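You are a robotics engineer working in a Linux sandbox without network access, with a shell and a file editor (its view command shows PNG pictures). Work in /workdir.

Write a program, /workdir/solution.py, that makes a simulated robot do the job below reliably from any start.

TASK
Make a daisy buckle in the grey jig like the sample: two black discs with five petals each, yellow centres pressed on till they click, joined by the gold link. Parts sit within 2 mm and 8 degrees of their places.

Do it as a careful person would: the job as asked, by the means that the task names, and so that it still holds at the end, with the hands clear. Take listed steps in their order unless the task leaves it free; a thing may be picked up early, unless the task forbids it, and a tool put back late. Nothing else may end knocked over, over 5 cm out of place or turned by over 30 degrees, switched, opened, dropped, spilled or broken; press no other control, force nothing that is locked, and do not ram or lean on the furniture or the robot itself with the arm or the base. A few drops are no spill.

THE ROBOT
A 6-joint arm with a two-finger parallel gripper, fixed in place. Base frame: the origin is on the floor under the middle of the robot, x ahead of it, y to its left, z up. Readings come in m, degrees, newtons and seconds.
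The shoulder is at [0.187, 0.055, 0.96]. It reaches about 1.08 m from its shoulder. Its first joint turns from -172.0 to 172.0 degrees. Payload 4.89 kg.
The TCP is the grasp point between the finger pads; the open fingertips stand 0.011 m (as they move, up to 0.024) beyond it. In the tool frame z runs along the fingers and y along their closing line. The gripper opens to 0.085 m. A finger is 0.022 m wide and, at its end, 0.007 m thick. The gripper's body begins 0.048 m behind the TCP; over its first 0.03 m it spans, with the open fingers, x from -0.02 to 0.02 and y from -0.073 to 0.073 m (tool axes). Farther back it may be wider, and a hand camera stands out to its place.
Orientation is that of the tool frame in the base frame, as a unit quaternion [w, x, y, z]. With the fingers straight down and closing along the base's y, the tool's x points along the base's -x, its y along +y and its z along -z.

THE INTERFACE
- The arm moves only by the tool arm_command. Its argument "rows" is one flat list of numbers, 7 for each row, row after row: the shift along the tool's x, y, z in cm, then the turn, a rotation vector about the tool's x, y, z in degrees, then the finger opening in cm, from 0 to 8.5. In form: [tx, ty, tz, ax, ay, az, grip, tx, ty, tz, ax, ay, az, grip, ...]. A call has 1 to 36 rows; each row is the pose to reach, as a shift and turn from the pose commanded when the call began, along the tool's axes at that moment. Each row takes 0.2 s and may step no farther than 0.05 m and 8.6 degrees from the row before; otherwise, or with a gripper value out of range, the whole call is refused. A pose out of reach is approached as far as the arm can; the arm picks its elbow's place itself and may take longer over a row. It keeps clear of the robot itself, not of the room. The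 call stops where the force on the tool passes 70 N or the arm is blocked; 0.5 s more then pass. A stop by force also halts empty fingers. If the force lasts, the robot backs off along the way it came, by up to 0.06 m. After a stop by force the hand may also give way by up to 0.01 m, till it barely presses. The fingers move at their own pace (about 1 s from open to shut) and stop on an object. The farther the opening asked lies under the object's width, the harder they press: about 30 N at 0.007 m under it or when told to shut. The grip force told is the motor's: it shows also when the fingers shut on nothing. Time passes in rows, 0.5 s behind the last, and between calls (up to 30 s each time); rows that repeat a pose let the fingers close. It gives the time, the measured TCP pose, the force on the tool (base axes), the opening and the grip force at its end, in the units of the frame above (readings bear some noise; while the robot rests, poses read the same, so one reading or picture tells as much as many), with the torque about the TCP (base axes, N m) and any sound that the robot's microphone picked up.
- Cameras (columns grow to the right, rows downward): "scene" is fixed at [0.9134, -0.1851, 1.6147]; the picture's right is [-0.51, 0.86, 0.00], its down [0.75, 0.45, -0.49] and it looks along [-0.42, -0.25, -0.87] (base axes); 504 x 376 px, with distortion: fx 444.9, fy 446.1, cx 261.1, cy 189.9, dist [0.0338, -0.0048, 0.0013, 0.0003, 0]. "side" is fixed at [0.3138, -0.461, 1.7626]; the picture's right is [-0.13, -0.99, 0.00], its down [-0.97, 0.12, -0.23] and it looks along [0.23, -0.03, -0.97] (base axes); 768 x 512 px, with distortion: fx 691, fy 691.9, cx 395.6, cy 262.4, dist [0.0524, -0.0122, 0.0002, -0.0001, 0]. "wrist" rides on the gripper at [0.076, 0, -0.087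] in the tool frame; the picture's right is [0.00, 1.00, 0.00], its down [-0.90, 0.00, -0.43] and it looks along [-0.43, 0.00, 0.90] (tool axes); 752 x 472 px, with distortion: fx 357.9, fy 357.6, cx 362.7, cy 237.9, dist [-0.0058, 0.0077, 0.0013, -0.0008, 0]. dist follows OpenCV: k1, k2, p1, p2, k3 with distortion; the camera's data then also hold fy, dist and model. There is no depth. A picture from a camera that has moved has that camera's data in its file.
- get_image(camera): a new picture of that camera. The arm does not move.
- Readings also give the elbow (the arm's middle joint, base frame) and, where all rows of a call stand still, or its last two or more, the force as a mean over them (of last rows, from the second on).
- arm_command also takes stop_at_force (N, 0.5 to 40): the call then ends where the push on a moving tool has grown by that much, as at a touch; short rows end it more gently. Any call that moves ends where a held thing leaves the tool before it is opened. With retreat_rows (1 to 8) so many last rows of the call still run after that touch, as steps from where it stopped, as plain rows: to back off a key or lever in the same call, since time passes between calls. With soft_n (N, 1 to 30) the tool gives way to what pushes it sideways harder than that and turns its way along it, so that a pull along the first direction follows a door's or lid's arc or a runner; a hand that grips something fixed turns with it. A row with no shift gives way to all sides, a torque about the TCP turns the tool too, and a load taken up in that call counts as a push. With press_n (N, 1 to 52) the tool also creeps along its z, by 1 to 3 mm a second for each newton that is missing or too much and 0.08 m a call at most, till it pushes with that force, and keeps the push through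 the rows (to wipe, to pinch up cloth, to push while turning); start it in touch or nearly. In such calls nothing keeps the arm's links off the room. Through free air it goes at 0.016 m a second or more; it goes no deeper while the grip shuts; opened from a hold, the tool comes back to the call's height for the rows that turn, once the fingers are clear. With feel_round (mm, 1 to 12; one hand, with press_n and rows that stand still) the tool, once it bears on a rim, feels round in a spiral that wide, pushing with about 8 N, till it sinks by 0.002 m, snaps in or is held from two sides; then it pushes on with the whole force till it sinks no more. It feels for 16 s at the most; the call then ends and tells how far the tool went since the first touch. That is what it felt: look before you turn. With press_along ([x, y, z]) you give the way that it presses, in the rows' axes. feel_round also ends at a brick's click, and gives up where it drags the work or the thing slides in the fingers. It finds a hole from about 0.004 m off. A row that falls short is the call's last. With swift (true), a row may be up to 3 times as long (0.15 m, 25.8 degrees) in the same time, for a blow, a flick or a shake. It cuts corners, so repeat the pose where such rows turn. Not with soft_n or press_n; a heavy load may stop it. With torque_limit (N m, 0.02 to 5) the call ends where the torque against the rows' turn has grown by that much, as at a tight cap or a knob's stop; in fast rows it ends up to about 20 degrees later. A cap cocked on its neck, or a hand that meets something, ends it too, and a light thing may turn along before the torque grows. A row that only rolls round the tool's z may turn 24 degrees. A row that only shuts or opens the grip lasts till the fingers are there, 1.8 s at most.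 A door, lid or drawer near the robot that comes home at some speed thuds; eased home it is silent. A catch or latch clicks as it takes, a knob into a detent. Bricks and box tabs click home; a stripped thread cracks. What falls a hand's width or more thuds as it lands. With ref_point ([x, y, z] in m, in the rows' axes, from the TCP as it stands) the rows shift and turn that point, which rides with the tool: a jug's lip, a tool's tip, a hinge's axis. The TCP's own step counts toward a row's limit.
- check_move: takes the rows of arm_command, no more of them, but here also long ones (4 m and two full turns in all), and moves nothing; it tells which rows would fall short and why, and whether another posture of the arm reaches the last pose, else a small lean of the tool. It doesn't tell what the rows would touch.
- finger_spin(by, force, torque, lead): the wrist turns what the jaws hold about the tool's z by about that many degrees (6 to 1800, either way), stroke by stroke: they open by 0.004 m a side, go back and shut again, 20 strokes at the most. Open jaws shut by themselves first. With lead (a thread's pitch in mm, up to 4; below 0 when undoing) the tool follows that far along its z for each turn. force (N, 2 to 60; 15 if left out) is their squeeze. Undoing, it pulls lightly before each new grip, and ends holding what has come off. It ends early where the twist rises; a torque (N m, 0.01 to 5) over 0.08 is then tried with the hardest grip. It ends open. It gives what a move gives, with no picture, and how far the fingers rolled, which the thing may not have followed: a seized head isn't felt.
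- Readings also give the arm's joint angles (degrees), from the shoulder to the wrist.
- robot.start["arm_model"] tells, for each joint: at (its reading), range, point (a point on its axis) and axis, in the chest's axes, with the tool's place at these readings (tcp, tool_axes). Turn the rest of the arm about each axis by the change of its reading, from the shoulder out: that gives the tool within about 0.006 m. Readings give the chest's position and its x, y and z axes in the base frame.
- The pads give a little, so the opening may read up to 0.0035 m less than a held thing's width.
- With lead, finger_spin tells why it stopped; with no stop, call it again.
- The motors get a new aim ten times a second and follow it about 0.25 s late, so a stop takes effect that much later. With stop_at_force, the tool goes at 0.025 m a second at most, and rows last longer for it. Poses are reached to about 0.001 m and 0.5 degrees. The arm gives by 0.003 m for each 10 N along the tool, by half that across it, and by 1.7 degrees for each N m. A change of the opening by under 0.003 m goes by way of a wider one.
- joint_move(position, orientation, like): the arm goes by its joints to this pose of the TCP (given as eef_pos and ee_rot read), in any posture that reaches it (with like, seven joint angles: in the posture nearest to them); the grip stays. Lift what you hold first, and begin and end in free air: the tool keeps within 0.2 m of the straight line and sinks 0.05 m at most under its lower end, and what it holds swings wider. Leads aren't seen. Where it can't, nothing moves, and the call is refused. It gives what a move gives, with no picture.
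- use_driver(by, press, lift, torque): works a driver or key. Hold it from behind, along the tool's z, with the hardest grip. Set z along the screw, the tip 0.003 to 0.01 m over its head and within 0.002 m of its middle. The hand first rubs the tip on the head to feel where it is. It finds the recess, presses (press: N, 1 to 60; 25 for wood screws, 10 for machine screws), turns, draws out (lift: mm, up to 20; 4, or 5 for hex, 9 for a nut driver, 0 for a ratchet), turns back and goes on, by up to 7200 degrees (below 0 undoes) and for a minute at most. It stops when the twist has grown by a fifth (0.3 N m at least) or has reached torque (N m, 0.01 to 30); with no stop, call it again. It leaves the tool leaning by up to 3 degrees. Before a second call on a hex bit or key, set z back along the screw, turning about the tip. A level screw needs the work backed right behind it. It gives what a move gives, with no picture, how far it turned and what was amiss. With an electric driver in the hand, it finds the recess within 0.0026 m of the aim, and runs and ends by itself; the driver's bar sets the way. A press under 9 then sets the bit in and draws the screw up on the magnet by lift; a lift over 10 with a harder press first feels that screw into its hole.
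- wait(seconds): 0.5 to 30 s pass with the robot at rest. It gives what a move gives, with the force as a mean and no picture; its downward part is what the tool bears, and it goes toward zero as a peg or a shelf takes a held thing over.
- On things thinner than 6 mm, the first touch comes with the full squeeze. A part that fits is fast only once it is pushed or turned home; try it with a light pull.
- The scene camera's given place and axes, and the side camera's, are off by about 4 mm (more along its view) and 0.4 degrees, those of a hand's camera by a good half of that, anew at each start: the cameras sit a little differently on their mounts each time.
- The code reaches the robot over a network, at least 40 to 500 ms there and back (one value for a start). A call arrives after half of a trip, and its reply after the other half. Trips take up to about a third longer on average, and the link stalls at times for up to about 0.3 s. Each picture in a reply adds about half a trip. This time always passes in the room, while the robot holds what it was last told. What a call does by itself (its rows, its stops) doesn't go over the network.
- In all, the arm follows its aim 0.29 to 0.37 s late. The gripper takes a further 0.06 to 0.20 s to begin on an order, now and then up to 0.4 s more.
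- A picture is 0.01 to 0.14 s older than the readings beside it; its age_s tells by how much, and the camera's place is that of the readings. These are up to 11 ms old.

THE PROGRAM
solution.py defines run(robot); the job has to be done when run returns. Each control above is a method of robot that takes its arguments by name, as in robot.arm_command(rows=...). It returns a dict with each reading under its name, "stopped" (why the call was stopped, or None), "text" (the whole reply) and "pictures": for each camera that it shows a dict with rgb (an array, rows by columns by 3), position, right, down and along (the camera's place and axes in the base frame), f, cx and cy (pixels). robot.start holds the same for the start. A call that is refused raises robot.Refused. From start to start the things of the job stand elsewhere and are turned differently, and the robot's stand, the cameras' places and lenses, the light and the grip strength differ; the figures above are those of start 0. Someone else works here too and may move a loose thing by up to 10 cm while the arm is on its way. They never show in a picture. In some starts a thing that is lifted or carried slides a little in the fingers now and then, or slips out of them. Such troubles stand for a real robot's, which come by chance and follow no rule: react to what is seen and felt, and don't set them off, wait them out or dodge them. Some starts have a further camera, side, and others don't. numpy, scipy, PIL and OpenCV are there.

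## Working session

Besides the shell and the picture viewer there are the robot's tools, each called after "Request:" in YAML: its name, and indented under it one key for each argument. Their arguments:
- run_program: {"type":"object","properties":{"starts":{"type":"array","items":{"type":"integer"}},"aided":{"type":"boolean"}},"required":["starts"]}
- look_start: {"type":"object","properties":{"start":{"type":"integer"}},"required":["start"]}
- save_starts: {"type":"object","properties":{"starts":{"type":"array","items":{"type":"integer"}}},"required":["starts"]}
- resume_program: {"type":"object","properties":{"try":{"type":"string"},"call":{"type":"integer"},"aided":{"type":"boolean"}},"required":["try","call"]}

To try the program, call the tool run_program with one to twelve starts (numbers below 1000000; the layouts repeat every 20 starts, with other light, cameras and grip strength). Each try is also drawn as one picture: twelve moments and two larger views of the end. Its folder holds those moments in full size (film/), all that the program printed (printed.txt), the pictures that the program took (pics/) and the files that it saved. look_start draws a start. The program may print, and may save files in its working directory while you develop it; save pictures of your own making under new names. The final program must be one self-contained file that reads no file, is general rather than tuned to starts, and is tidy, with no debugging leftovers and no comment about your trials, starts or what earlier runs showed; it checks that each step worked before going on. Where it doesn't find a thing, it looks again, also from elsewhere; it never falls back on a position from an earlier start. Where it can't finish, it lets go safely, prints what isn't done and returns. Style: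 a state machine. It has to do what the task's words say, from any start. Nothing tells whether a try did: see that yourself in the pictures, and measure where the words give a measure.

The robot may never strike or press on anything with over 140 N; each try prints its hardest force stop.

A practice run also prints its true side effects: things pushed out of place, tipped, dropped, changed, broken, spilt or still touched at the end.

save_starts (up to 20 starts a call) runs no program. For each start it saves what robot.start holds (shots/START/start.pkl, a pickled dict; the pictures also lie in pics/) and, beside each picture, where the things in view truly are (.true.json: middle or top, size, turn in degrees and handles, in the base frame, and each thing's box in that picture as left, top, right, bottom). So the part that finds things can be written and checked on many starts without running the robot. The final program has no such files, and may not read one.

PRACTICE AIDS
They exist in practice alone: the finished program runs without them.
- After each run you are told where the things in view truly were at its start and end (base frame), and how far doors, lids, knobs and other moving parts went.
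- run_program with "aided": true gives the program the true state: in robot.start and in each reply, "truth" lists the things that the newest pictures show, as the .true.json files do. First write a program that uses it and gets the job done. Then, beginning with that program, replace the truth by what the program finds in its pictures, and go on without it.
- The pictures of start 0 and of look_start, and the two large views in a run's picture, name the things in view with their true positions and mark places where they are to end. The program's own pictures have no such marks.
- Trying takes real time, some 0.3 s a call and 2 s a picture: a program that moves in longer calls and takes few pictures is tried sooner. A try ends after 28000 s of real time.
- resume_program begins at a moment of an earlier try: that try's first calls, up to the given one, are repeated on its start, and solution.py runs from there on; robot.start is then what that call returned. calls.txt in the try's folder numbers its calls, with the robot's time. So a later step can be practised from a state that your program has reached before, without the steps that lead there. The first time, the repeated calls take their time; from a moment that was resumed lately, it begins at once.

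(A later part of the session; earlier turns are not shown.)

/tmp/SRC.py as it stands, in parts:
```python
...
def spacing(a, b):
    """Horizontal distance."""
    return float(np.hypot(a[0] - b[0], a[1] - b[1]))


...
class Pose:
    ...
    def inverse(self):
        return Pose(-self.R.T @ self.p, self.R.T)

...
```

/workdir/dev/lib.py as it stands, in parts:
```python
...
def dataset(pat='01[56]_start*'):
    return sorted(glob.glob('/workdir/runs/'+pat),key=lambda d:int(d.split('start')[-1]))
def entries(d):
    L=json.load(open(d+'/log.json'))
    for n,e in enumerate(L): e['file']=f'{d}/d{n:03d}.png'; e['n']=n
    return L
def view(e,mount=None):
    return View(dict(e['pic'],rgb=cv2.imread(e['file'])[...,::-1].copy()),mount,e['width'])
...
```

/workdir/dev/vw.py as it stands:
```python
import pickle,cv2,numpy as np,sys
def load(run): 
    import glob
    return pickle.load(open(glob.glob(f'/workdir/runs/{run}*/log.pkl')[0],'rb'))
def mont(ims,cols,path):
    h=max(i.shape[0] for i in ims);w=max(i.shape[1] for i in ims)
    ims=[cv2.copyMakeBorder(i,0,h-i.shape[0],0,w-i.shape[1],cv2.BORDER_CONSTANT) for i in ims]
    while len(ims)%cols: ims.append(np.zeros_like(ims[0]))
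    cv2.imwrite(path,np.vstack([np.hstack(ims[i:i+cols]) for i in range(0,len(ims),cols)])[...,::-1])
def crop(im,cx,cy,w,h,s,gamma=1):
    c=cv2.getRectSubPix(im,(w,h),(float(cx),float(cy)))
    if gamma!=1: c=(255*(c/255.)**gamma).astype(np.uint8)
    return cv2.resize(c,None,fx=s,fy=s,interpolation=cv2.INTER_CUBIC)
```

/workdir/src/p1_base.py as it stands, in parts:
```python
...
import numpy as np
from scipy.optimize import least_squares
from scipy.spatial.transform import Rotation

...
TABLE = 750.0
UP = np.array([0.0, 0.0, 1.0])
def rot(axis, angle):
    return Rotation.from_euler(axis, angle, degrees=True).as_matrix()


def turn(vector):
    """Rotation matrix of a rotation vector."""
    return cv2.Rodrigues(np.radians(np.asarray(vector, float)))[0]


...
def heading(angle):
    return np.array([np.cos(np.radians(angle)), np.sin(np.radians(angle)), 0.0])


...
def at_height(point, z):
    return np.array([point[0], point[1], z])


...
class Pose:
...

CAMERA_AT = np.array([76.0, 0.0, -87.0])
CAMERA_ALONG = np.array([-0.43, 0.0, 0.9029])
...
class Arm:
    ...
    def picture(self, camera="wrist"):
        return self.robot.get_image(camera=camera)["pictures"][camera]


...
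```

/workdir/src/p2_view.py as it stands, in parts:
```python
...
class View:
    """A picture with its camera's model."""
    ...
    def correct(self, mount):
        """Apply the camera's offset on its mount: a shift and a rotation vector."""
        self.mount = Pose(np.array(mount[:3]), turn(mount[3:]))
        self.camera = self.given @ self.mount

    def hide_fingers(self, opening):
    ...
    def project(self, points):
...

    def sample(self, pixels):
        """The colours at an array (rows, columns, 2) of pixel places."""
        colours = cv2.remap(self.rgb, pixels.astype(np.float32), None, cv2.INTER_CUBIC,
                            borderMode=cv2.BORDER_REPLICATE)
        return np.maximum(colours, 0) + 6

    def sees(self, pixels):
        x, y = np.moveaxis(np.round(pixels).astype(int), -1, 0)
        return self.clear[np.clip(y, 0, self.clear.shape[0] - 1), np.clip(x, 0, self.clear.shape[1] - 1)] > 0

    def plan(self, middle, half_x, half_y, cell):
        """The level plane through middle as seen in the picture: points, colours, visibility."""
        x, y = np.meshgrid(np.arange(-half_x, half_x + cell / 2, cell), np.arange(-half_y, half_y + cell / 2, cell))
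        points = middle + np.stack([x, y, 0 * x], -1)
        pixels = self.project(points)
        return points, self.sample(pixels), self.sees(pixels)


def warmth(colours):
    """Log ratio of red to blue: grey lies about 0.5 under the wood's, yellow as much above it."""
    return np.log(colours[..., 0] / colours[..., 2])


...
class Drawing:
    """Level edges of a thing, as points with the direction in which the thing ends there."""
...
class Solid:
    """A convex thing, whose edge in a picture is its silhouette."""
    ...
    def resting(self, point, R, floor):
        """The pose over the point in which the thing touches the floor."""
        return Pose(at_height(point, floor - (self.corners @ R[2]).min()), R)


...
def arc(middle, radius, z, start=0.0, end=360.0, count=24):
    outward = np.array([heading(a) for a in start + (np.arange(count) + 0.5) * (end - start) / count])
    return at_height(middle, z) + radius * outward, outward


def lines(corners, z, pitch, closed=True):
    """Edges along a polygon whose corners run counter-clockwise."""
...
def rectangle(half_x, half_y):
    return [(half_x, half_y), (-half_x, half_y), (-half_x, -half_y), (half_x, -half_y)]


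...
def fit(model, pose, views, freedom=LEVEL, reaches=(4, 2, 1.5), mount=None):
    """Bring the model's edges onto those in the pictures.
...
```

View /workdir/v/a.png

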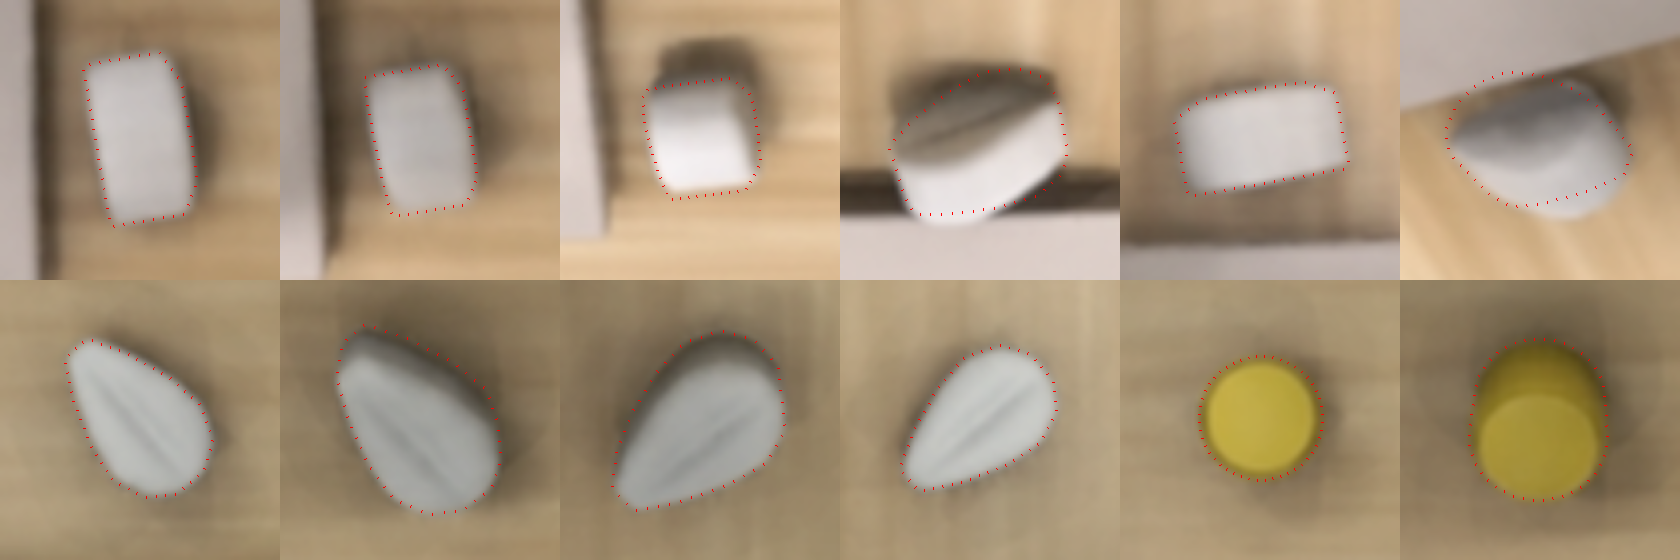

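```bash
cd /workdir; cat > src/p3_parts.py <<'E'


# ---------------------------------------------------------------- the parts

def stack(*layers):
    """Corners of a solid from (outline, z) layers."""
    return np.vstack([np.c_[np.asarray(outline)[:, :2], np.full(len(outline), z)] for outline, z in layers])


def circle(radius):
    return arc((0, 0), radius, 0, count=36)[0]


class DiscShape(Solid):
    """A disc and its tab, which points along x."""

    def __init__(self, lowest=-4.0):
        super().__init__(stack((circle(29), lowest), (circle(29), 4.0)))
        self.tab = Drawing(lines([(30.5, -7), (40, -7), (40, 7), (30.5, 7)], 0.4, 1.5, closed=False))

    def edges(self, pose, view, count=72):
        points, normals = super().edges(pose, view, count)
        rim = (points[:, 0] < 0) | (abs(points[:, 1]) > 8.5)
        tab_points, tab_normals = self.tab.edges(pose, view)
        return np.vstack([points[rim], tab_points]), np.vstack([normals[rim], tab_normals])


@dataclass(eq=False)
class Kind:
    """A kind of part. Its frame sits half its height up; a petal's x points to its round end."""
    name: str
    shape: Solid
    height: float
    radius: float
    tint: tuple      # weights of log red, green and blue under which it outshines its surroundings
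    rests: dict      # the ways in which it may lie, each with its orientations


HALF_PETAL = np.array([(-8.8, 1.5), (-5, 3.6), (-0.3, 5.3), (4, 5.9), (7.4, 4.5), (9.2, 1.8)])
PETAL_OUTLINE = 0.99 * np.vstack([HALF_PETAL * [1, -1], HALF_PETAL[::-1]])
UPRIGHT = [np.eye(3)]

DISC = Kind("disc", DiscShape(), 8.0, 29.0, (-1, 0, 0), {"upright": UPRIGHT})
PETAL = Kind("petal", Solid(stack((PETAL_OUTLINE, -5), (PETAL_OUTLINE, 3.2), (0.65 * PETAL_OUTLINE, 4.9))),
             10.0, 9.0, (0, 0, 1),
             {"upright": UPRIGHT,
              "side": [rot("y", -20) @ rot("x", roll) for roll in (90, -90)],
              "leaning": [rot(axis, tilt) for axis in "xy" for tilt in (38, -38)]})
CENTRE = Kind("centre", Solid(stack((circle(6.4), -6), (circle(6.4), 3.3), (circle(4.2), 5.9))),
              12.0, 6.5, (0.5, 0.5, -1),
              {"upright": UPRIGHT, "side": [rot("y", 90)], "leaning": [rot("y", 35)]})
LINK = Kind("link", Solid(stack((rectangle(13, 6.5), -4.5), (rectangle(13, 6.5), 4.3))),
            9.0, 13.0, (1, 0, -1),
            {"upright": UPRIGHT, "side": [rot("x", 90)], "leaning": [rot("x", 35), rot("y", 25)]})

JIG_HALF = (85.0, 42.0)
JIG_TOP = 11.0
POCKET_FLOOR = 8.0
POCKET_AT = 43.0
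JIG_EDGES = Drawing(lines(rectangle(*JIG_HALF), JIG_TOP, 5),
                    arc((POCKET_AT, 0), 29.7, JIG_TOP, -160, 160), arc((-POCKET_AT, 0), 29.7, JIG_TOP, 20, 340))
TILE_HALF = (100.0, 82.5)
TILE_TOP = 6.0
TILE_EDGES = Drawing(lines(rectangle(*TILE_HALF), TILE_TOP, 6))
DISC_IN_POCKET = DiscShape(lowest=-1.0)

# Places of the parts in the frame of the disc that bears them.
PETAL_SEATS = [Pose.level(17.1 * heading(angle) + 7.2 * UP, angle) for angle in (180, 108, -108, 36, -36)]
CENTRE_SEAT = Pose.level(11.2 * UP, 0)
TAB_PIN = np.array([35.0, 0.0, 0.4])


# ---------------------------------------------------------------- finding things

@dataclass(eq=False)
class Part:
    kind: Kind
    pose: Pose
    lie: str = "upright"
    score: float = 0.0


def top_colours(view, pose, points):
    return view.sample(view.project(pose(points))[None])[0]


def upper_face(view, part):
    """How deep the mark is that the part shows upwards: groove, pin hole or link holes."""
    if part.kind is PETAL:
        across = np.arange(-3, 3.1, 0.5)
        grid = np.array([(x, y, 4.0) for y in across for x in range(-3, 7)])
        profile = np.log(top_colours(view, part.pose, grid).sum(1)).reshape(len(across), -1).mean(1)
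        return float(((profile[:-8] + profile[8:]) / 2 - profile[4:-4]).max())
    if part.kind is CENTRE:
        hole, solid = 1.0 * circle(1) + 5.0 * UP, circle(4.6) + 6.0 * UP
    else:
        hole = np.vstack([circle(2.0) + (x, 0, 4.3) for x in (-8, 8)])
        solid = circle(3.0) + 4.3 * UP
    return float(np.log(top_colours(view, part.pose, solid)[:, 0].mean()
                        / top_colours(view, part.pose, hole)[:, 0].mean()))


def match_outline(view, kind, point, floor, within, lies, yaw_step):
    """For each way of lying, the pose near the point whose outline best matches the picture."""
    middle = np.round(view.project(at_height(point, floor + kind.height / 2)))
    scale = view.focal[0] / np.linalg.norm(view.camera.p - at_height(point, floor))
    slack = int(np.ceil(within * scale))
    half = slack + int(2.2 * (kind.radius + 4) * scale)
    grid = middle + np.stack(np.meshgrid(*[np.arange(-half, half + 1)] * 2), -1)
    tint = cv2.GaussianBlur(np.log(view.sample(grid)) @ np.float32(kind.tint), (0, 0), 1.0)
    slope_y, slope_x = np.gradient(tint) * view.sees(grid)
    shifts = np.stack(np.meshgrid(*[np.arange(-slack, slack + 1, 1 + slack // 16)] * 2), -1).reshape(-1, 2)
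    best = {}
    for lie in lies:
        for R in kind.rests[lie]:
            for yaw in range(0, 360, 360 if kind is CENTRE and lie == "upright" else yaw_step):
                pose = kind.shape.resting(point, rot("z", yaw) @ R, floor)
                points, normals = kind.shape.edges(pose, view, 28)
                pixels = np.round(view.project(pose(points)) - middle).astype(int) + half
                x, y = np.moveaxis(np.clip(pixels + shifts[:, None], 0, 2 * half), -1, 0)
                fall = -(slope_x[y, x] * normals[:, 0] + slope_y[y, x] * normals[:, 1])
                scores = (fall / (abs(fall) + 0.04)).mean(1)
                key = lie, id(R)
                if key not in best or scores.max() > best[key].score:
                    ray = view.project(pose.p) + shifts[scores.argmax()]
                    best[key] = Part(kind, Pose(view.locate(ray, pose.p[2]), pose.R), lie, float(scores.max()))
    return sorted(best.values(), key=lambda part: -part.score)
E
python3 - <<'E'
s=open('/workdir/src/p2_view.py').read()
s=s.replace('''    def sample(self, pixels):''','''    def locate(self, pixel, z):
        """The point at that height which shows at the pixel."""
        matrix = np.array([[self.focal[0], 0, self.middle[0]], [0, self.focal[1], self.middle[1]], [0, 0, 1]])
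        x, y = cv2.undistortPoints(np.reshape(pixel, (1, 1, 2)).astype(float), matrix, self.dist)[0, 0]
        ray = self.camera.R @ [x, y, 1]
        return self.camera.p + ray * (z - self.camera.p[2]) / ray[2]

    def sample(self, pixels):''')
s=s.replace('''        self.mount = Pose(np.array(mount[:3]), turn(mount[3:]))
        self.camera = self.given @ self.mount
''','''        self.camera = self.given @ Pose(np.array(mount[:3]), turn(mount[3:]))
''')
open('/workdir/src/p2_view.py','w').write(s)
s=open('/workdir/src/p1_base.py').read()
s=s.replace('''    return Rotation.from_euler(axis, angle, degrees=True).as_matrix()
''','''    return turn(np.eye(3)["xyz".index(axis)] * angle)
''').replace("CAMERA_AT = np.array([76.0, 0.0, -87.0])","CAMERA_AT = np.array([75.65, 0.0, -87.0])").replace("from scipy.optimize import least_squares\n","")
open('/workdir/src/p1_base.py','w').write(s)
E
cat >> src/p3_parts.py <<'E'


def relative_colours(colours, visible):
    """Greyness and brightness of a plan of the table, both against those of its wood."""
    bright = visible & (colours[..., 0] > 0.5 * np.percentile(colours[..., 0][visible], 90))
    warm = warmth(colours)
    wood = np.percentile(warm[bright], 65)
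    level = np.median(colours[..., 0][bright & (abs(warm - wood) < 0.08)])
    return wood - warm, colours[..., 0] / level


def find_slab(view, half, top, middle, reach, avoid=None):
    """The grey rectangle of this size: its pose, and how clearly it shows."""
    cell = 3.0
    points, colours, visible = view.plan(at_height(middle, TABLE + top), *reach, cell)
    if visible.mean() < 0.02:
        return None, 0.0
    greyness, brightness = relative_colours(colours, visible)
    grey = np.where(visible, (greyness > 0.2) & (brightness > 0.35), 0.5).astype(np.float32)
    size = int(np.hypot(*half) / cell) + 5
    x, y = np.meshgrid(*[cell * np.arange(-size, size + 1)] * 2)
    best = None, 0.0
    for yaw in range(0, 180, 3):
        c, s, _ = heading(yaw)
        outside = np.maximum(abs(c * x + s * y) - half[0], abs(c * y - s * x) - half[1])
        inner, ring = outside < 0, (outside > 3) & (outside < 12)
        match = cv2.filter2D(grey, -1, (inner / inner.sum() - ring / ring.sum()).astype(np.float32))
        _, peak, _, (i, j) = cv2.minMaxLoc(match)
        if peak > best[1]:
            best = Pose.level(at_height(points[j, i], TABLE), yaw), peak
    return best
E
cat >> dev/lib.py <<'E'
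def bias(L): return np.mean([1000*np.array(e['pic']['position'])-np.array(e['p'])-np.array(e['R'])@CAMERA_AT for e in L[:10]],0)
def mkview(e,mount,b):
    return View(dict(e['pic'],position=np.array(e['pic']['position'])-b/1000,rgb=cv2.imread(e['file'])[...,::-1].copy()),mount,e['width'])
KINDS={'white petal':PETAL,'black buckle disc':DISC,'gold link':LINK,'yellow daisy centre':CENTRE} if 'PETAL' in globals() else {}
np.set_printoptions(precision=2,suppress=True,linewidth=170)
E
cat > /tmp/cal.py <<'E'
import sys; sys.path.insert(0,'/workdir/dev')
from lib import *
M={}
for d in dataset():
    L=entries(d); b=bias(L); V=[mkview(e,None,b) for e in L if e['name'] in('jig','survey')]
    t=time.time(); J,sc=find_slab(mkview(L[0],None,b),JIG_HALF,JIG_TOP,(650,-400),(300,400)); t=time.time()-t
    f=fit(JIG_EDGES,J,V,reaches=(12,9,6,4),mount=np.zeros(6)); f=fit(JIG_EDGES,f.pose,V,reaches=(3,2,1.5),mount=f.mount)
    T,ts=find_slab(mkview(L[0],f.mount,b),TILE_HALF,TILE_TOP,(650,-300),(300,400)); g=fit(TILE_EDGES,T,V[:3],reaches=(6,4,2))
    print(d[-7:],len(V),round(sc,2),J.p[:2],f.pose.p[:2],round(f.pose.yaw,2),round(f.score,2),f.mount,'tile',round(ts,2),g.pose.p[:2],round(g.pose.yaw,1),round(g.score,2))
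    M[d]=(f.mount,b,f.pose.p,f.pose.yaw,g.pose.p,g.pose.yaw)
print(t)
pickle.dump(M,open('/workdir/dev/mounts.pkl','wb'))
E
python3 /tmp/cal.py
```

```text
_start2 9 0.98 [ 584. -509.] [ 585.16 -509.87] 90.08 0.85 [-1.33 -1.22 -1.97 -0.09  0.01  0.22] tile 0.95 [ 540.2  -289.79] 91.5 0.68
_start3 9 0.82 [ 635. -410.] [ 635.14 -409.8 ] 90.01 0.86 [ 1.72 -1.08 -3.66 -0.02  0.05 -0.26] tile 0.96 [ 590.37 -189.77] 91.5 0.7
_start5 9 0.68 [ 629. -125.] [ 636.16 -130.01] -4.97 0.4 [ 0.33  0.34 -3.22 -0.08 -0.81 -0.05] tile 0.83 [ 627.65 -183.7 ] 84.9 0.47
_start6 9 0.99 [ 581. -359.] [ 585.25 -359.42] 90.04 0.85 [-1.15  2.13  0.14 -0.15 -0.01 -0.3 ] tile 0.98 [ 556.56 -125.52] 87.5 0.74
_start7 9 0.78 [ 731. -566.] [ 734.93 -560.06] 90.01 0.85 [ 2.13  1.79  1.02 -0.05  0.19 -0.26] tile 0.52 [456.01  32.04] 90.1 0.08
_start8 9 0.99 [ 632. -560.] [ 634.81 -559.83] 90.0 0.86 [ 0.65  0.96  2.76 -0.15 -0.01  0.09] tile 0.88 [ 584.5  -340.85] 91.5 0.65
_start9 8 0.73 [ 734. -557.] [ 735.22 -559.67] 90.02 0.88 [-0.46 -0.15 -2.66  0.08  0.01  0.19] tile 0.52 [451.45  33.3 ] 95.5 0.12
start11 9 0.94 [ 635. -461.] [ 635.29 -459.86] 90.04 0.89 [ 0.6   0.48 -2.77  0.2   0.14  0.  ] tile 0.83 [ 600.86 -243.67] 90.6 0.66
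start13 9 0.67 [ 638. -137.] [ 640.41 -129.96] 1.54 0.4 [-0.16  0.43 -5.04  0.03  0.08 -0.02] tile 0.81 [ 638.65 -187.49] 91.6 0.55
start14 9 0.58 [ 689. -137.] [ 692.13 -133.73] 1.39 0.39 [-0.08  0.27 -3.97 -0.23 -0.04  0.18] tile 0.72 [460.05 101.53] 89.7 0.79
start15 9 0.92 [ 683. -560.] [ 685.11 -560.05] 90.02 0.88 [ 1.56 -2.07 -4.66 -0.17  0.04 -0.09] tile 0.67 [ 640.33 -340.15] 91.5 0.67
start16 9 1.0 [ 584. -512.] [ 584.64 -509.92] 90.01 0.83 [-0.42 -1.02  1.36 -0.25  0.21 -0.01] tile 0.98 [ 539.92 -290.02] 91.5 0.74
start18 9 0.99 [ 536. -410.] [ 535.01 -409.85] 90.06 0.86 [ 0.39 -0.79  1.99 -0.02 -0.14  0.07] tile 0.95 [ 483.18 -196.59] 94.8 0.66
start19 9 0.81 [ 632. -410.] [ 635.05 -410.12] 89.98 0.88 [ 1.29  0.49 -5.05 -0.17  0.2   0.02] tile 0.93 [ 590.36 -189.91] 91.4 0.65
0.47615790367126465
```

```bash
cd /workdir; python3 - <<'E'
s=open('/workdir/src/p3_parts.py').read()
s=s[:s.index("def relative_colours")]
s+='''class Plan:
    """Several pictures of the table, laid over one another on a level grid."""

    def __init__(self, views, middle, half, cell):
        self.views, self.cell = views, cell
        x, y = np.meshgrid(*[np.arange(-h, h + cell / 2, cell) for h in half])
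        self.grid = at_height(middle, TABLE) + np.stack([x, y, 0 * x], -1)
        self.woods = [self.wood_colour(view) for view in views]

    def wood_colour(self, view):
        pixels = view.project(self.grid[::3, ::3])
        colours = view.sample(pixels)[view.sees(pixels)]
        if len(colours) < 50:
            return np.ones(3, np.float32)
        colours = colours[colours[:, 0] > 0.5 * np.percentile(colours[:, 0], 90)]
        warm = warmth(colours)
        return np.median(colours[abs(warm - np.percentile(warm, 65, method="nearest")) < 0.08], axis=0)

    def layers(self, height, feature):
        """A feature of the colours, which are taken relative to the wood's: one masked layer a picture."""
        layers = []
        for view, wood in zip(self.views, self.woods):
            pixels = view.project(self.grid + height * UP)
            layers.append(np.ma.array(feature(view.sample(pixels) / wood), mask=~view.sees(pixels)))
        return np.ma.stack(layers)

    def blur(self, image, size):
        return cv2.GaussianBlur(np.float32(image), (0, 0), size / self.cell)

    def find_slab(self, half, top):
        """The pose of the grey rectangle of this size, and how clearly it shows."""
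        grey = self.layers(top, lambda c: (warmth(c) < -0.2) & (c[..., 0] > 0.35)).mean(0).filled(0)
        size = int((np.hypot(*half) + 15) / self.cell)
        x, y = np.meshgrid(*[self.cell * np.arange(-size, size + 1)] * 2)
        best = None, 0.0
        for yaw in range(0, 180, 3):
            c, s, _ = heading(yaw)
            outside = np.maximum(abs(c * x + s * y) - half[0], abs(c * y - s * x) - half[1])
            inner, ring = outside < 0, (outside > 3) & (outside < 12)
            match = cv2.filter2D(np.float32(grey), -1, np.float32(inner / inner.sum() - ring / ring.sum()))
            _, peak, _, (i, j) = cv2.minMaxLoc(match)
            if peak > best[1]:
                best = Pose.level(self.grid[j, i], yaw), peak
        return best

    def spots(self, kind, least):
        """Where blobs of about the kind's tint and size show, the clearest first."""
        size = 14.0 if kind is DISC else 3.0

        def blobs(colours):
            tint = np.log(colours) @ np.float32(kind.tint)
            return self.blur(tint, size) - self.blur(tint, 2.5 * size)

        strength = np.float32(np.ma.median(self.layers(kind.height, blobs), axis=0).filled(0))
        window = np.ones((2 * int(max(9, size * 2) / self.cell) + 1,) * 2, np.uint8)
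        peaks = (strength == cv2.dilate(strength, window)) & (strength > least)
        return self.grid[peaks][np.argsort(-strength[peaks])]

    def find_parts(self, kind, ground):
        """Things that look like the kind, with how well their outline matches."""
        parts = []
        for spot in self.spots(kind, 0.25 if kind is DISC else 0.05)[:60]:
            around = spot + kind.height * UP + 1.2 * circle(kind.radius)[::4]
            views = [view for view in self.views if view.sees(view.project(around)).all()]
            if views:
                view = min(views, key=lambda view: spacing(view.camera.p, spot))
                lies = [lie for lie in kind.rests if lie != "leaning"]
                parts.append(match_outline(view, kind, spot, ground(spot), 6, lies, 20)[0])
        return parts
'''
open('/workdir/src/p3_parts.py','w').write(s)
s=open('/workdir/src/p2_view.py').read()
a=s.index("    def plan(self"); b=s.index("def warmth")
s=s[:a].rstrip()+"\n\n\n"+s[b:]
open('/workdir/src/p2_view.py','w').write(s)
E
cat >> dev/lib.py <<'E'
def setup(d):
    m,b,jp,jy,tp,ty=pickle.load(open('/workdir/dev/mounts.pkl','rb'))[d]
    J,T=Pose.level(jp,jy),Pose.level(tp,ty)
    def ground(p):
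        for P,h,t in ((J,JIG_HALF,11),(T,TILE_HALF,6)):
            if np.all(abs(P.inverse()(p)[:2])<h): return 750+t
        return 750
    return entries(d),m,b,J,T,ground
def truths(L):
    T={}
    for e in L[:10]:
        for t in e['truth']:
            if t['name'] in KINDS: T[t['name'],tuple(t['centre'])]=t
    return list(T.values())
def tpos(t):
    return 1000*np.array(t['centre'])-(5.5*heading(t['yaw'])+3*UP if 'disc' in t['name'] else 0)
E
cat > /tmp/cal.py <<'E'
import sys; sys.path.insert(0,'/workdir/dev')
from lib import *
M={}
for d in dataset():
    L=entries(d); b=bias(L); V=[mkview(e,None,b) for e in L if e['name'] in('jig','survey')]
    J,sc=Plan(V[:3],L[0]['J'],(260,450),3).find_slab(JIG_HALF,JIG_TOP)
    f=fit(JIG_EDGES,J,V,reaches=(12,9,6,4),mount=np.zeros(6)); f=fit(JIG_EDGES,f.pose,V,reaches=(3,2,1.5),mount=f.mount)
    T,ts=Plan(V[:3],L[0]['J'],(260,450),3).find_slab(TILE_HALF,TILE_TOP); g=fit(TILE_EDGES,T,V[:3],reaches=(6,4,2))
    print(d[-7:],round(sc,2),f.pose.p[:2],round(f.pose.yaw,2),round(f.score,2),f.mount,'tile',round(ts,2),g.pose.p[:2],round(g.pose.yaw,1),round(g.score,2))
    M[d]=(f.mount,b,f.pose.p,f.pose.yaw,g.pose.p,g.pose.yaw)
pickle.dump(M,open('/workdir/dev/mounts.pkl','wb'))
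for d in dataset():
    L,m,b,J,T,ground=setup(d); V=[mkview(e,m,b) for e in L[1:4]]; t0=time.time()
    P=Plan(V,J.p+[-30,95,0],(230,425),1.5); TR=truths(L); out=[]
    for name,k in KINDS.items():
        ps=P.find_parts(k,ground); tr=[t for t in TR if t['name']==name]
        good=[max([p.score for p in ps if spacing(p.pose.p,tpos(t))<5],default=0) for t in tr]
        bad=sorted([(round(p.score,2),*np.round(p.pose.p-J.p)[:2].astype(int).tolist()) for p in ps if all(spacing(p.pose.p,tpos(t))>=(5 if t['name']==name else 12) for t in TR if t['name']==name or {KINDS[t['name']],k}=={LINK,CENTRE})],reverse=True)
        out.append(f"{k.name} {len(ps)} {np.round(sorted(good)[:2],2)} {bad[:2]}")
    print(d[-7:],round(time.time()-t0,1),' | '.join(out))
E
python3 /tmp/cal.py
```

```text
_start2 0.98 [ 585.16 -509.87] 90.08 0.85 [-1.33 -1.22 -1.97 -0.09  0.01  0.22] tile 0.95 [ 540.2  -289.79] 91.5 0.68
_start3 0.97 [ 635.14 -409.8 ] 90.01 0.86 [ 1.72 -1.08 -3.66 -0.02  0.05 -0.26] tile 0.97 [ 590.37 -189.77] 91.5 0.7
_start5 0.99 [ 685.37 -409.64] 90.04 0.89 [ 0.94 -0.84  4.8  -0.17 -0.11  0.06] tile 0.96 [ 629.07 -183.13] 85.0 0.63
_start6 1.0 [ 585.25 -359.42] 90.04 0.85 [-1.15  2.13  0.14 -0.15 -0.01 -0.3 ] tile 0.97 [ 556.56 -125.52] 87.5 0.74
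_start7 0.98 [ 734.93 -560.06] 90.01 0.85 [ 2.13  1.79  1.02 -0.05  0.19 -0.26] tile 0.99 [ 700.67 -298.7 ] 95.9 0.68
_start8 0.99 [ 634.81 -559.83] 90.0 0.86 [ 0.65  0.96  2.76 -0.15 -0.01  0.09] tile 0.98 [ 584.5  -340.85] 91.5 0.65
_start9 0.98 [ 735.22 -559.67] 90.02 0.88 [-0.46 -0.15 -2.66  0.08  0.01  0.19] tile 0.96 [ 690.1  -339.64] 91.5 0.7
start11 0.98 [ 635.29 -459.86] 90.04 0.89 [ 0.6   0.48 -2.77  0.2   0.14  0.  ] tile 0.94 [ 600.86 -243.67] 90.6 0.66
start13 0.99 [ 684.95 -409.61] 90.08 0.86 [-1.99  0.33 -0.81 -0.07 -0.01 -0.11] tile 0.96 [ 639.96 -189.72] 91.6 0.69
start14 0.98 [ 734.82 -409.75] 90.05 0.73 [ 0.85  0.25 -1.33 -0.12  0.05 -0.  ] tile 0.94 [ 689.66 -189.37] 91.6 0.57
start15 0.97 [ 685.11 -560.05] 90.02 0.88 [ 1.56 -2.07 -4.66 -0.17  0.04 -0.09] tile 0.95 [ 640.33 -340.16] 91.5 0.67
start16 0.99 [ 584.64 -509.92] 90.01 0.83 [-0.42 -1.02  1.36 -0.25  0.21 -0.01] tile 0.98 [ 539.92 -290.02] 91.5 0.74
start18 0.99 [ 535.01 -409.85] 90.06 0.86 [ 0.39 -0.79  1.99 -0.02 -0.14  0.07] tile 0.94 [ 483.18 -196.59] 94.8 0.66
start19 0.97 [ 635.05 -410.12] 89.98 0.88 [ 1.29  0.49 -5.05 -0.17  0.2   0.02] tile 0.96 [ 590.36 -189.91] 91.4 0.65
_start2 9.8 petal 48 [0 0] [(0.9, -5, -281), (0.89, -26, -283)] | disc 4 [0.78 0.86] [(0.42, 109, 107), (0.4, -5, -271)] | link 48 [0.81] [(0.57, -11, -294), (0.46, -30, -329)] | centre 52 [0.84 0.84] [(0.78, -13, -298), (0.71, -25, -333)]
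_start3 10.7 petal 45 [0 0] [(0.89, -10, -312), (0.88, 13, -284)] | disc 4 [0.69 0.79] [(0.48, 111, 108), (0.42, 2, -268)] | link 48 [0.76] [(0.58, 0, -304), (0.47, -13, -330)] | centre 56 [0.84 0.84] [(0.8, 5, -303), (0.72, -7, -335)]
_start5 11.1 petal 49 [0 0] [(0.89, 8, -286), (0.89, -14, -288)] | disc 4 [0.76 0.81] [(0.42, 115, 114), (0.42, -4, -272)] | link 48 [0.75] [(0.57, -5, -306), (0.46, -19, -332)] | centre 54 [0.83 0.83] [(0.8, 1, -304), (0.63, -14, -335)]
_start6 9.8 petal 44 [0 0] [(0.89, -9, -313), (0.88, -9, -288)] | disc 3 [0.76 0.85] [(0.43, 0, -271)] | link 49 [0.76] [(0.55, 3, -301), (0.47, -12, -332)] | centre 53 [0.   0.81] [(0.8, 7, -303), (0.69, -7, -335)]
_start7 12.1 petal 48 [0 0] [(0.88, 47, -291), (0.87, 50, -336)] | disc 5 [0.65 0.7 ] [(0.53, 111, 110), (0.47, 19, -282)] | link 52 [0.67] [(0.58, 38, -311), (0.53, 177, 203)] | centre 56 [0.82 0.83] [(0.8, 36, -308), (0.45, 178, 206)]
_start8 12.5 petal 44 [0 0] [(0.87, 34, -289), (0.87, 7, -316)] | disc 5 [0.   0.69] [(0.48, -10, -148), (0.47, 107, 113)] | link 49 [0.74] [(0.53, 151, 193), (0.52, 27, -303)] | centre 51 [0.8  0.82] [(0.82, 24, -307), (0.45, 144, 188)]
_start9 12.2 petal 45 [0 0] [(0.89, 47, -290), (0.88, 51, -335)] | disc 5 [0 0] [(0.5, 113, 111), (0.49, 0, -151)] | link 54 [0.8] [(0.55, 141, -252), (0.55, 38, -306)] | centre 60 [0.77 0.82] [(0.81, 36, -308), (0.52, 106, 260)]
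start11 10.4 petal 44 [0 0] [(0.89, 12, -286), (0.89, -10, -313)] | disc 4 [0.67 0.71] [(0.43, 110, 116), (0.41, 1, -272)] | link 48 [0.75] [(0.55, 1, -305), (0.47, -13, -333)] | centre 52 [0.83 0.84] [(0.8, 5, -304), (0.64, -8, -335)]
start13 9.4 petal 39 [0 0] [(0.89, 13, -284), (0.89, -9, -312)] | disc 3 [0.73 0.78] [(0.43, 2, -268)] | link 49 [0.64] [(0.58, 1, -304), (0.48, -12, -331)] | centre 55 [0.82 0.83] [(0.8, 6, -303), (0.74, -6, -335)]
start14 9.6 petal 44 [0 0] [(0.89, -61, -314), (0.88, -39, -285)] | disc 4 [0.   0.65] [(0.54, 1, -164), (0.49, 115, 113)] | link 46 [0.77] [(0.54, -42, -304), (0.51, 143, 200)] | centre 51 [0.82 0.83] [(0.79, -45, -303), (0.67, -56, -336)]
start15 10.7 petal 47 [0 0] [(0.9, 35, -286), (0.89, 8, -314)] | disc 5 [0.76 0.78] [(0.46, 105, 114), (0.41, 8, -275)] | link 51 [0.76] [(0.52, 24, -302), (0.45, 155, 194)] | centre 54 [0.85 0.86] [(0.82, 26, -305), (0.72, 11, -337)]
start16 10.2 petal 48 [0 0] [(0.88, 14, -285), (0.88, -8, -288)] | disc 4 [0.58 0.71] [(0.43, 109, 113), (0.41, 3, -269)] | link 49 [0.69] [(0.55, 1, -304), (0.46, -14, -329)] | centre 53 [0.82 0.83] [(0.81, 7, -302), (0.67, -6, -335)]
start18 9.7 petal 47 [0 0] [(0.88, -13, -291), (0.88, -15, -317)] | disc 4 [0.65 0.87] [(0.46, 108, 111), (0.41, 3, -282)] | link 49 [0.73] [(0.58, -4, -309), (0.45, -17, -335)] | centre 54 [0 0] [(0.81, 1, -307), (0.54, 74, 168)]
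start19 9.5 petal 45 [0 0] [(0.89, 12, -285), (0.89, -9, -287)] | disc 4 [0 0] [(0.52, -162, -127), (0.47, -18, -159)] | link 45 [0.81] [(0.55, 0, -304), (0.47, -11, -333)] | centre 50 [0.82 0.83] [(0.81, 5, -302), (0.7, -7, -335)]
```

```bash
cd /workdir; ls; ls src dev runs | head -150; cat src/p1_base.py
```

```text
dev
pics
runs
shots
solution.py
src
start0
tr.py
v
dev:
ba.py
base.py
c1.py
cam.py
e1.py
e2.py
e3.py
e4.py
e5.py
e6.py
e7.py
e8.py
e9.py
geo.py
kin.py
lib.py
mounts.pkl
vw.py

runs:
002_start8
003_start0
004_start0
005_start13
006_start0
007_start0
008_start0
009_start0
009_start4
009_start6
010_start0
010_start4
011_start0
011_start20
012_start0
012_start20
013_start20
014_start20
015_start2
015_start9
016_start11
016_start13
016_start14
016_start15
016_start16
016_start18
016_start19
016_start3
016_start5
016_start6
016_start7
016_start8

src:
p1_base.py
p2_view.py
p3_parts.py
"""Assemble the daisy buckle in the grey jig.

Lengths are millimetres and angles are degrees, in the robot's base frame.
The state machine is the class Job at the end of the file.
"""
from dataclasses import dataclass

import cv2
import numpy as np
from scipy.spatial.transform import Rotation

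# ---------------------------------------------------------------- geometry

TABLE = 750.0
UP = np.array([0.0, 0.0, 1.0])


def rot(axis, angle):
    return turn(np.eye(3)["xyz".index(axis)] * angle)


def turn(vector):
    """Rotation matrix of a rotation vector."""
    return cv2.Rodrigues(np.radians(np.asarray(vector, float)))[0]


def angle_between(a, b):
    """Angle of the rotation that takes orientation a to orientation b."""
    return float(np.degrees(np.arccos(np.clip((np.trace(a.T @ b) - 1) / 2, -1, 1))))


def heading(angle):
    return np.array([np.cos(np.radians(angle)), np.sin(np.radians(angle)), 0.0])


def bearing(vector):
    return float(np.degrees(np.arctan2(vector[1], vector[0])))


def wrap(angle):
    return (angle + 180.0) % 360.0 - 180.0


def at_height(point, z):
    return np.array([point[0], point[1], z])


def spacing(a, b):
    """Horizontal distance."""
    return float(np.hypot(a[0] - b[0], a[1] - b[1]))


@dataclass
class Pose:
    p: np.ndarray
    R: np.ndarray

    @staticmethod
    def level(point, yaw):
        return Pose(np.array(point, float), rot("z", yaw))

    def __call__(self, points):
        return np.asarray(points, float) @ self.R.T + self.p

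    def __matmul__(self, other):
        return Pose(self(other.p), self.R @ other.R)

    def inverse(self):
        return Pose(-self.R.T @ self.p, self.R.T)

    def shifted(self, shift):
        return Pose(self.p + shift, self.R)

    @property
    def yaw(self):
        return bearing(self.R[:, 0])

    @property
    def tilt(self):
        return float(np.degrees(np.arccos(np.clip(self.R[2, 2], -1, 1))))


def hand_down(yaw, lean=0.0):
    """Tool orientation with the fingers down and the camera facing along yaw.

    A positive lean lowers the camera's side of the hand."""
    return rot("z", yaw) @ np.diag([-1.0, 1.0, -1.0]) @ rot("y", lean)


# ---------------------------------------------------------------- the arm

CAMERA_AT = np.array([75.65, 0.0, -87.0])
CAMERA_ALONG = np.array([-0.43, 0.0, 0.9029])
FINGER_HALF_WIDTH = 11.0
FINGER_THICKNESS = 7.0


def finger_reach(opening):
    """How far the fingertips stand beyond the TCP."""
    return float(np.interp(opening, [0, 20, 30, 45, 58, 70, 85],
                           [24.0, 24.0, 23.6, 21.7, 19.6, 16.1, 10.9]))


class Kinematics:
    """Tells which tool poses the arm can take in its present posture."""

    def __init__(self, start):
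        model = start["arm_model"]
        chest = Pose(1000 * np.array(start["chest position"]), np.array(start["chest axes"]).T)
        self.used = [i for i, axis in enumerate(model["axis"]) if np.linalg.norm(axis) > 0.5]
        self.zero = np.array(model["at"])[self.used]
        self.limits = np.array(model["range"])[self.used] + [3.0, -3.0]
        self.points = chest(1000 * np.array(model["point"])[self.used])
        axes = np.array(model["axis"])[self.used] @ chest.R.T
        self.axes = axes / np.linalg.norm(axes, axis=1)[:, None]
        self.tool = chest @ Pose(1000 * np.array(model["tcp"]), np.array(model["tool_axes"]).T)

    def forward(self, joints):
        """The tool's pose and its Jacobian."""
        link = Pose(np.zeros(3), np.eye(3))
        points, axes = [], []
        for point, axis, angle in zip(self.points, self.axes, joints - self.zero):
            points.append(link(point))
            axes.append(link.R @ axis)
            R = turn(axis * angle)
            link = link @ Pose(point - R @ point, R)
        tool = link @ self.tool
        axes = np.array(axes)
        return tool, np.vstack([np.cross(axes, tool.p - points).T, 300 * axes.T])

    def solve(self, goal):
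        """Joint angles for the pose, or None where it is out of comfortable reach."""
        joints = self.zero.copy()
        joints[0] += wrap(bearing(goal.p - self.points[0]) - bearing(self.tool.p - self.points[0]))
        for _ in range(40):
            tool, jacobian = self.forward(joints)
            error = np.r_[goal.p - tool.p, 300 * Rotation.from_matrix(goal.R @ tool.R.T).as_rotvec()]
            if np.linalg.norm(error) < 0.1:
                joints[5] = wrap(joints[5])
                inside = np.all((joints > self.limits[:, 0]) & (joints < self.limits[:, 1]))
                return joints if inside and joints[2] > 14 else None
            step = np.degrees(np.linalg.solve(jacobian.T @ jacobian + 10 * np.eye(6), jacobian.T @ error))
            joints = joints + step * min(1.0, 25 / np.abs(step).max())
        return None


class Arm:
    """The robot's controls, with the latest readings."""

    def __init__(self, robot):
        self.robot = robot
        self.kinematics = Kinematics(robot.start)
        self.sounds = []
        self.note(robot.start)
        self.aim = self.pose
        self.opening = 85.0

    def note(self, reply):
        w, x, y, z = reply["ee_rot"]
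        self.pose = Pose(1000 * np.array(reply["eef_pos"]), Rotation.from_quat([x, y, z, w]).as_matrix())
        self.width = 1000 * reply["gripper_width"]
        self.stopped = reply["stopped"]
        if reply.get("heard"):
            self.sounds.append(str(reply["heard"]))

    def reaches(self, *poses):
        return all(self.kinematics.solve(pose) is not None for pose in poses)

    def move(self, goal):
        """Go to the pose by the joints, which is the arm's most exact way of moving."""
        joints = self.kinematics.solve(goal)
        if joints is None:
            raise Setback("a pose is out of reach")
        like = np.zeros(7)
        like[self.kinematics.used] = joints
        x, y, z, w = Rotation.from_matrix(goal.R).as_quat().tolist()
        self.note(self.robot.joint_move(position=(goal.p / 1000).tolist(), orientation=[w, x, y, z],
                                        like=like.tolist()))
        self.aim = goal
        if self.stopped:
            self.aim = self.pose
            raise Setback("a move was stopped: " + self.stopped)

    def shift(self, shift, step=10.0, **options):
        """Move in a straight line by the shift."""
        count = int(np.clip(np.ceil(np.linalg.norm(shift) / step), 1, 36))
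        local = self.aim.R.T @ shift / 10
        rows = [[*(local * k / count), 0, 0, 0, self.opening / 10] for k in range(1, count + 1)]
        self.note(self.robot.arm_command(rows=np.ravel(rows).tolist(), **options))
        self.aim = Pose(self.pose.p, self.aim.R) if self.stopped else self.aim.shifted(shift)

    def grip(self, opening):
        self.opening = opening
        self.note(self.robot.arm_command(rows=[0, 0, 0, 0, 0, 0, opening / 10]))

    def picture(self, camera="wrist"):
        return self.robot.get_image(camera=camera)["pictures"][camera]


class Setback(Exception):
    """A step did not work; the job looks again and goes on from what it finds."""
```

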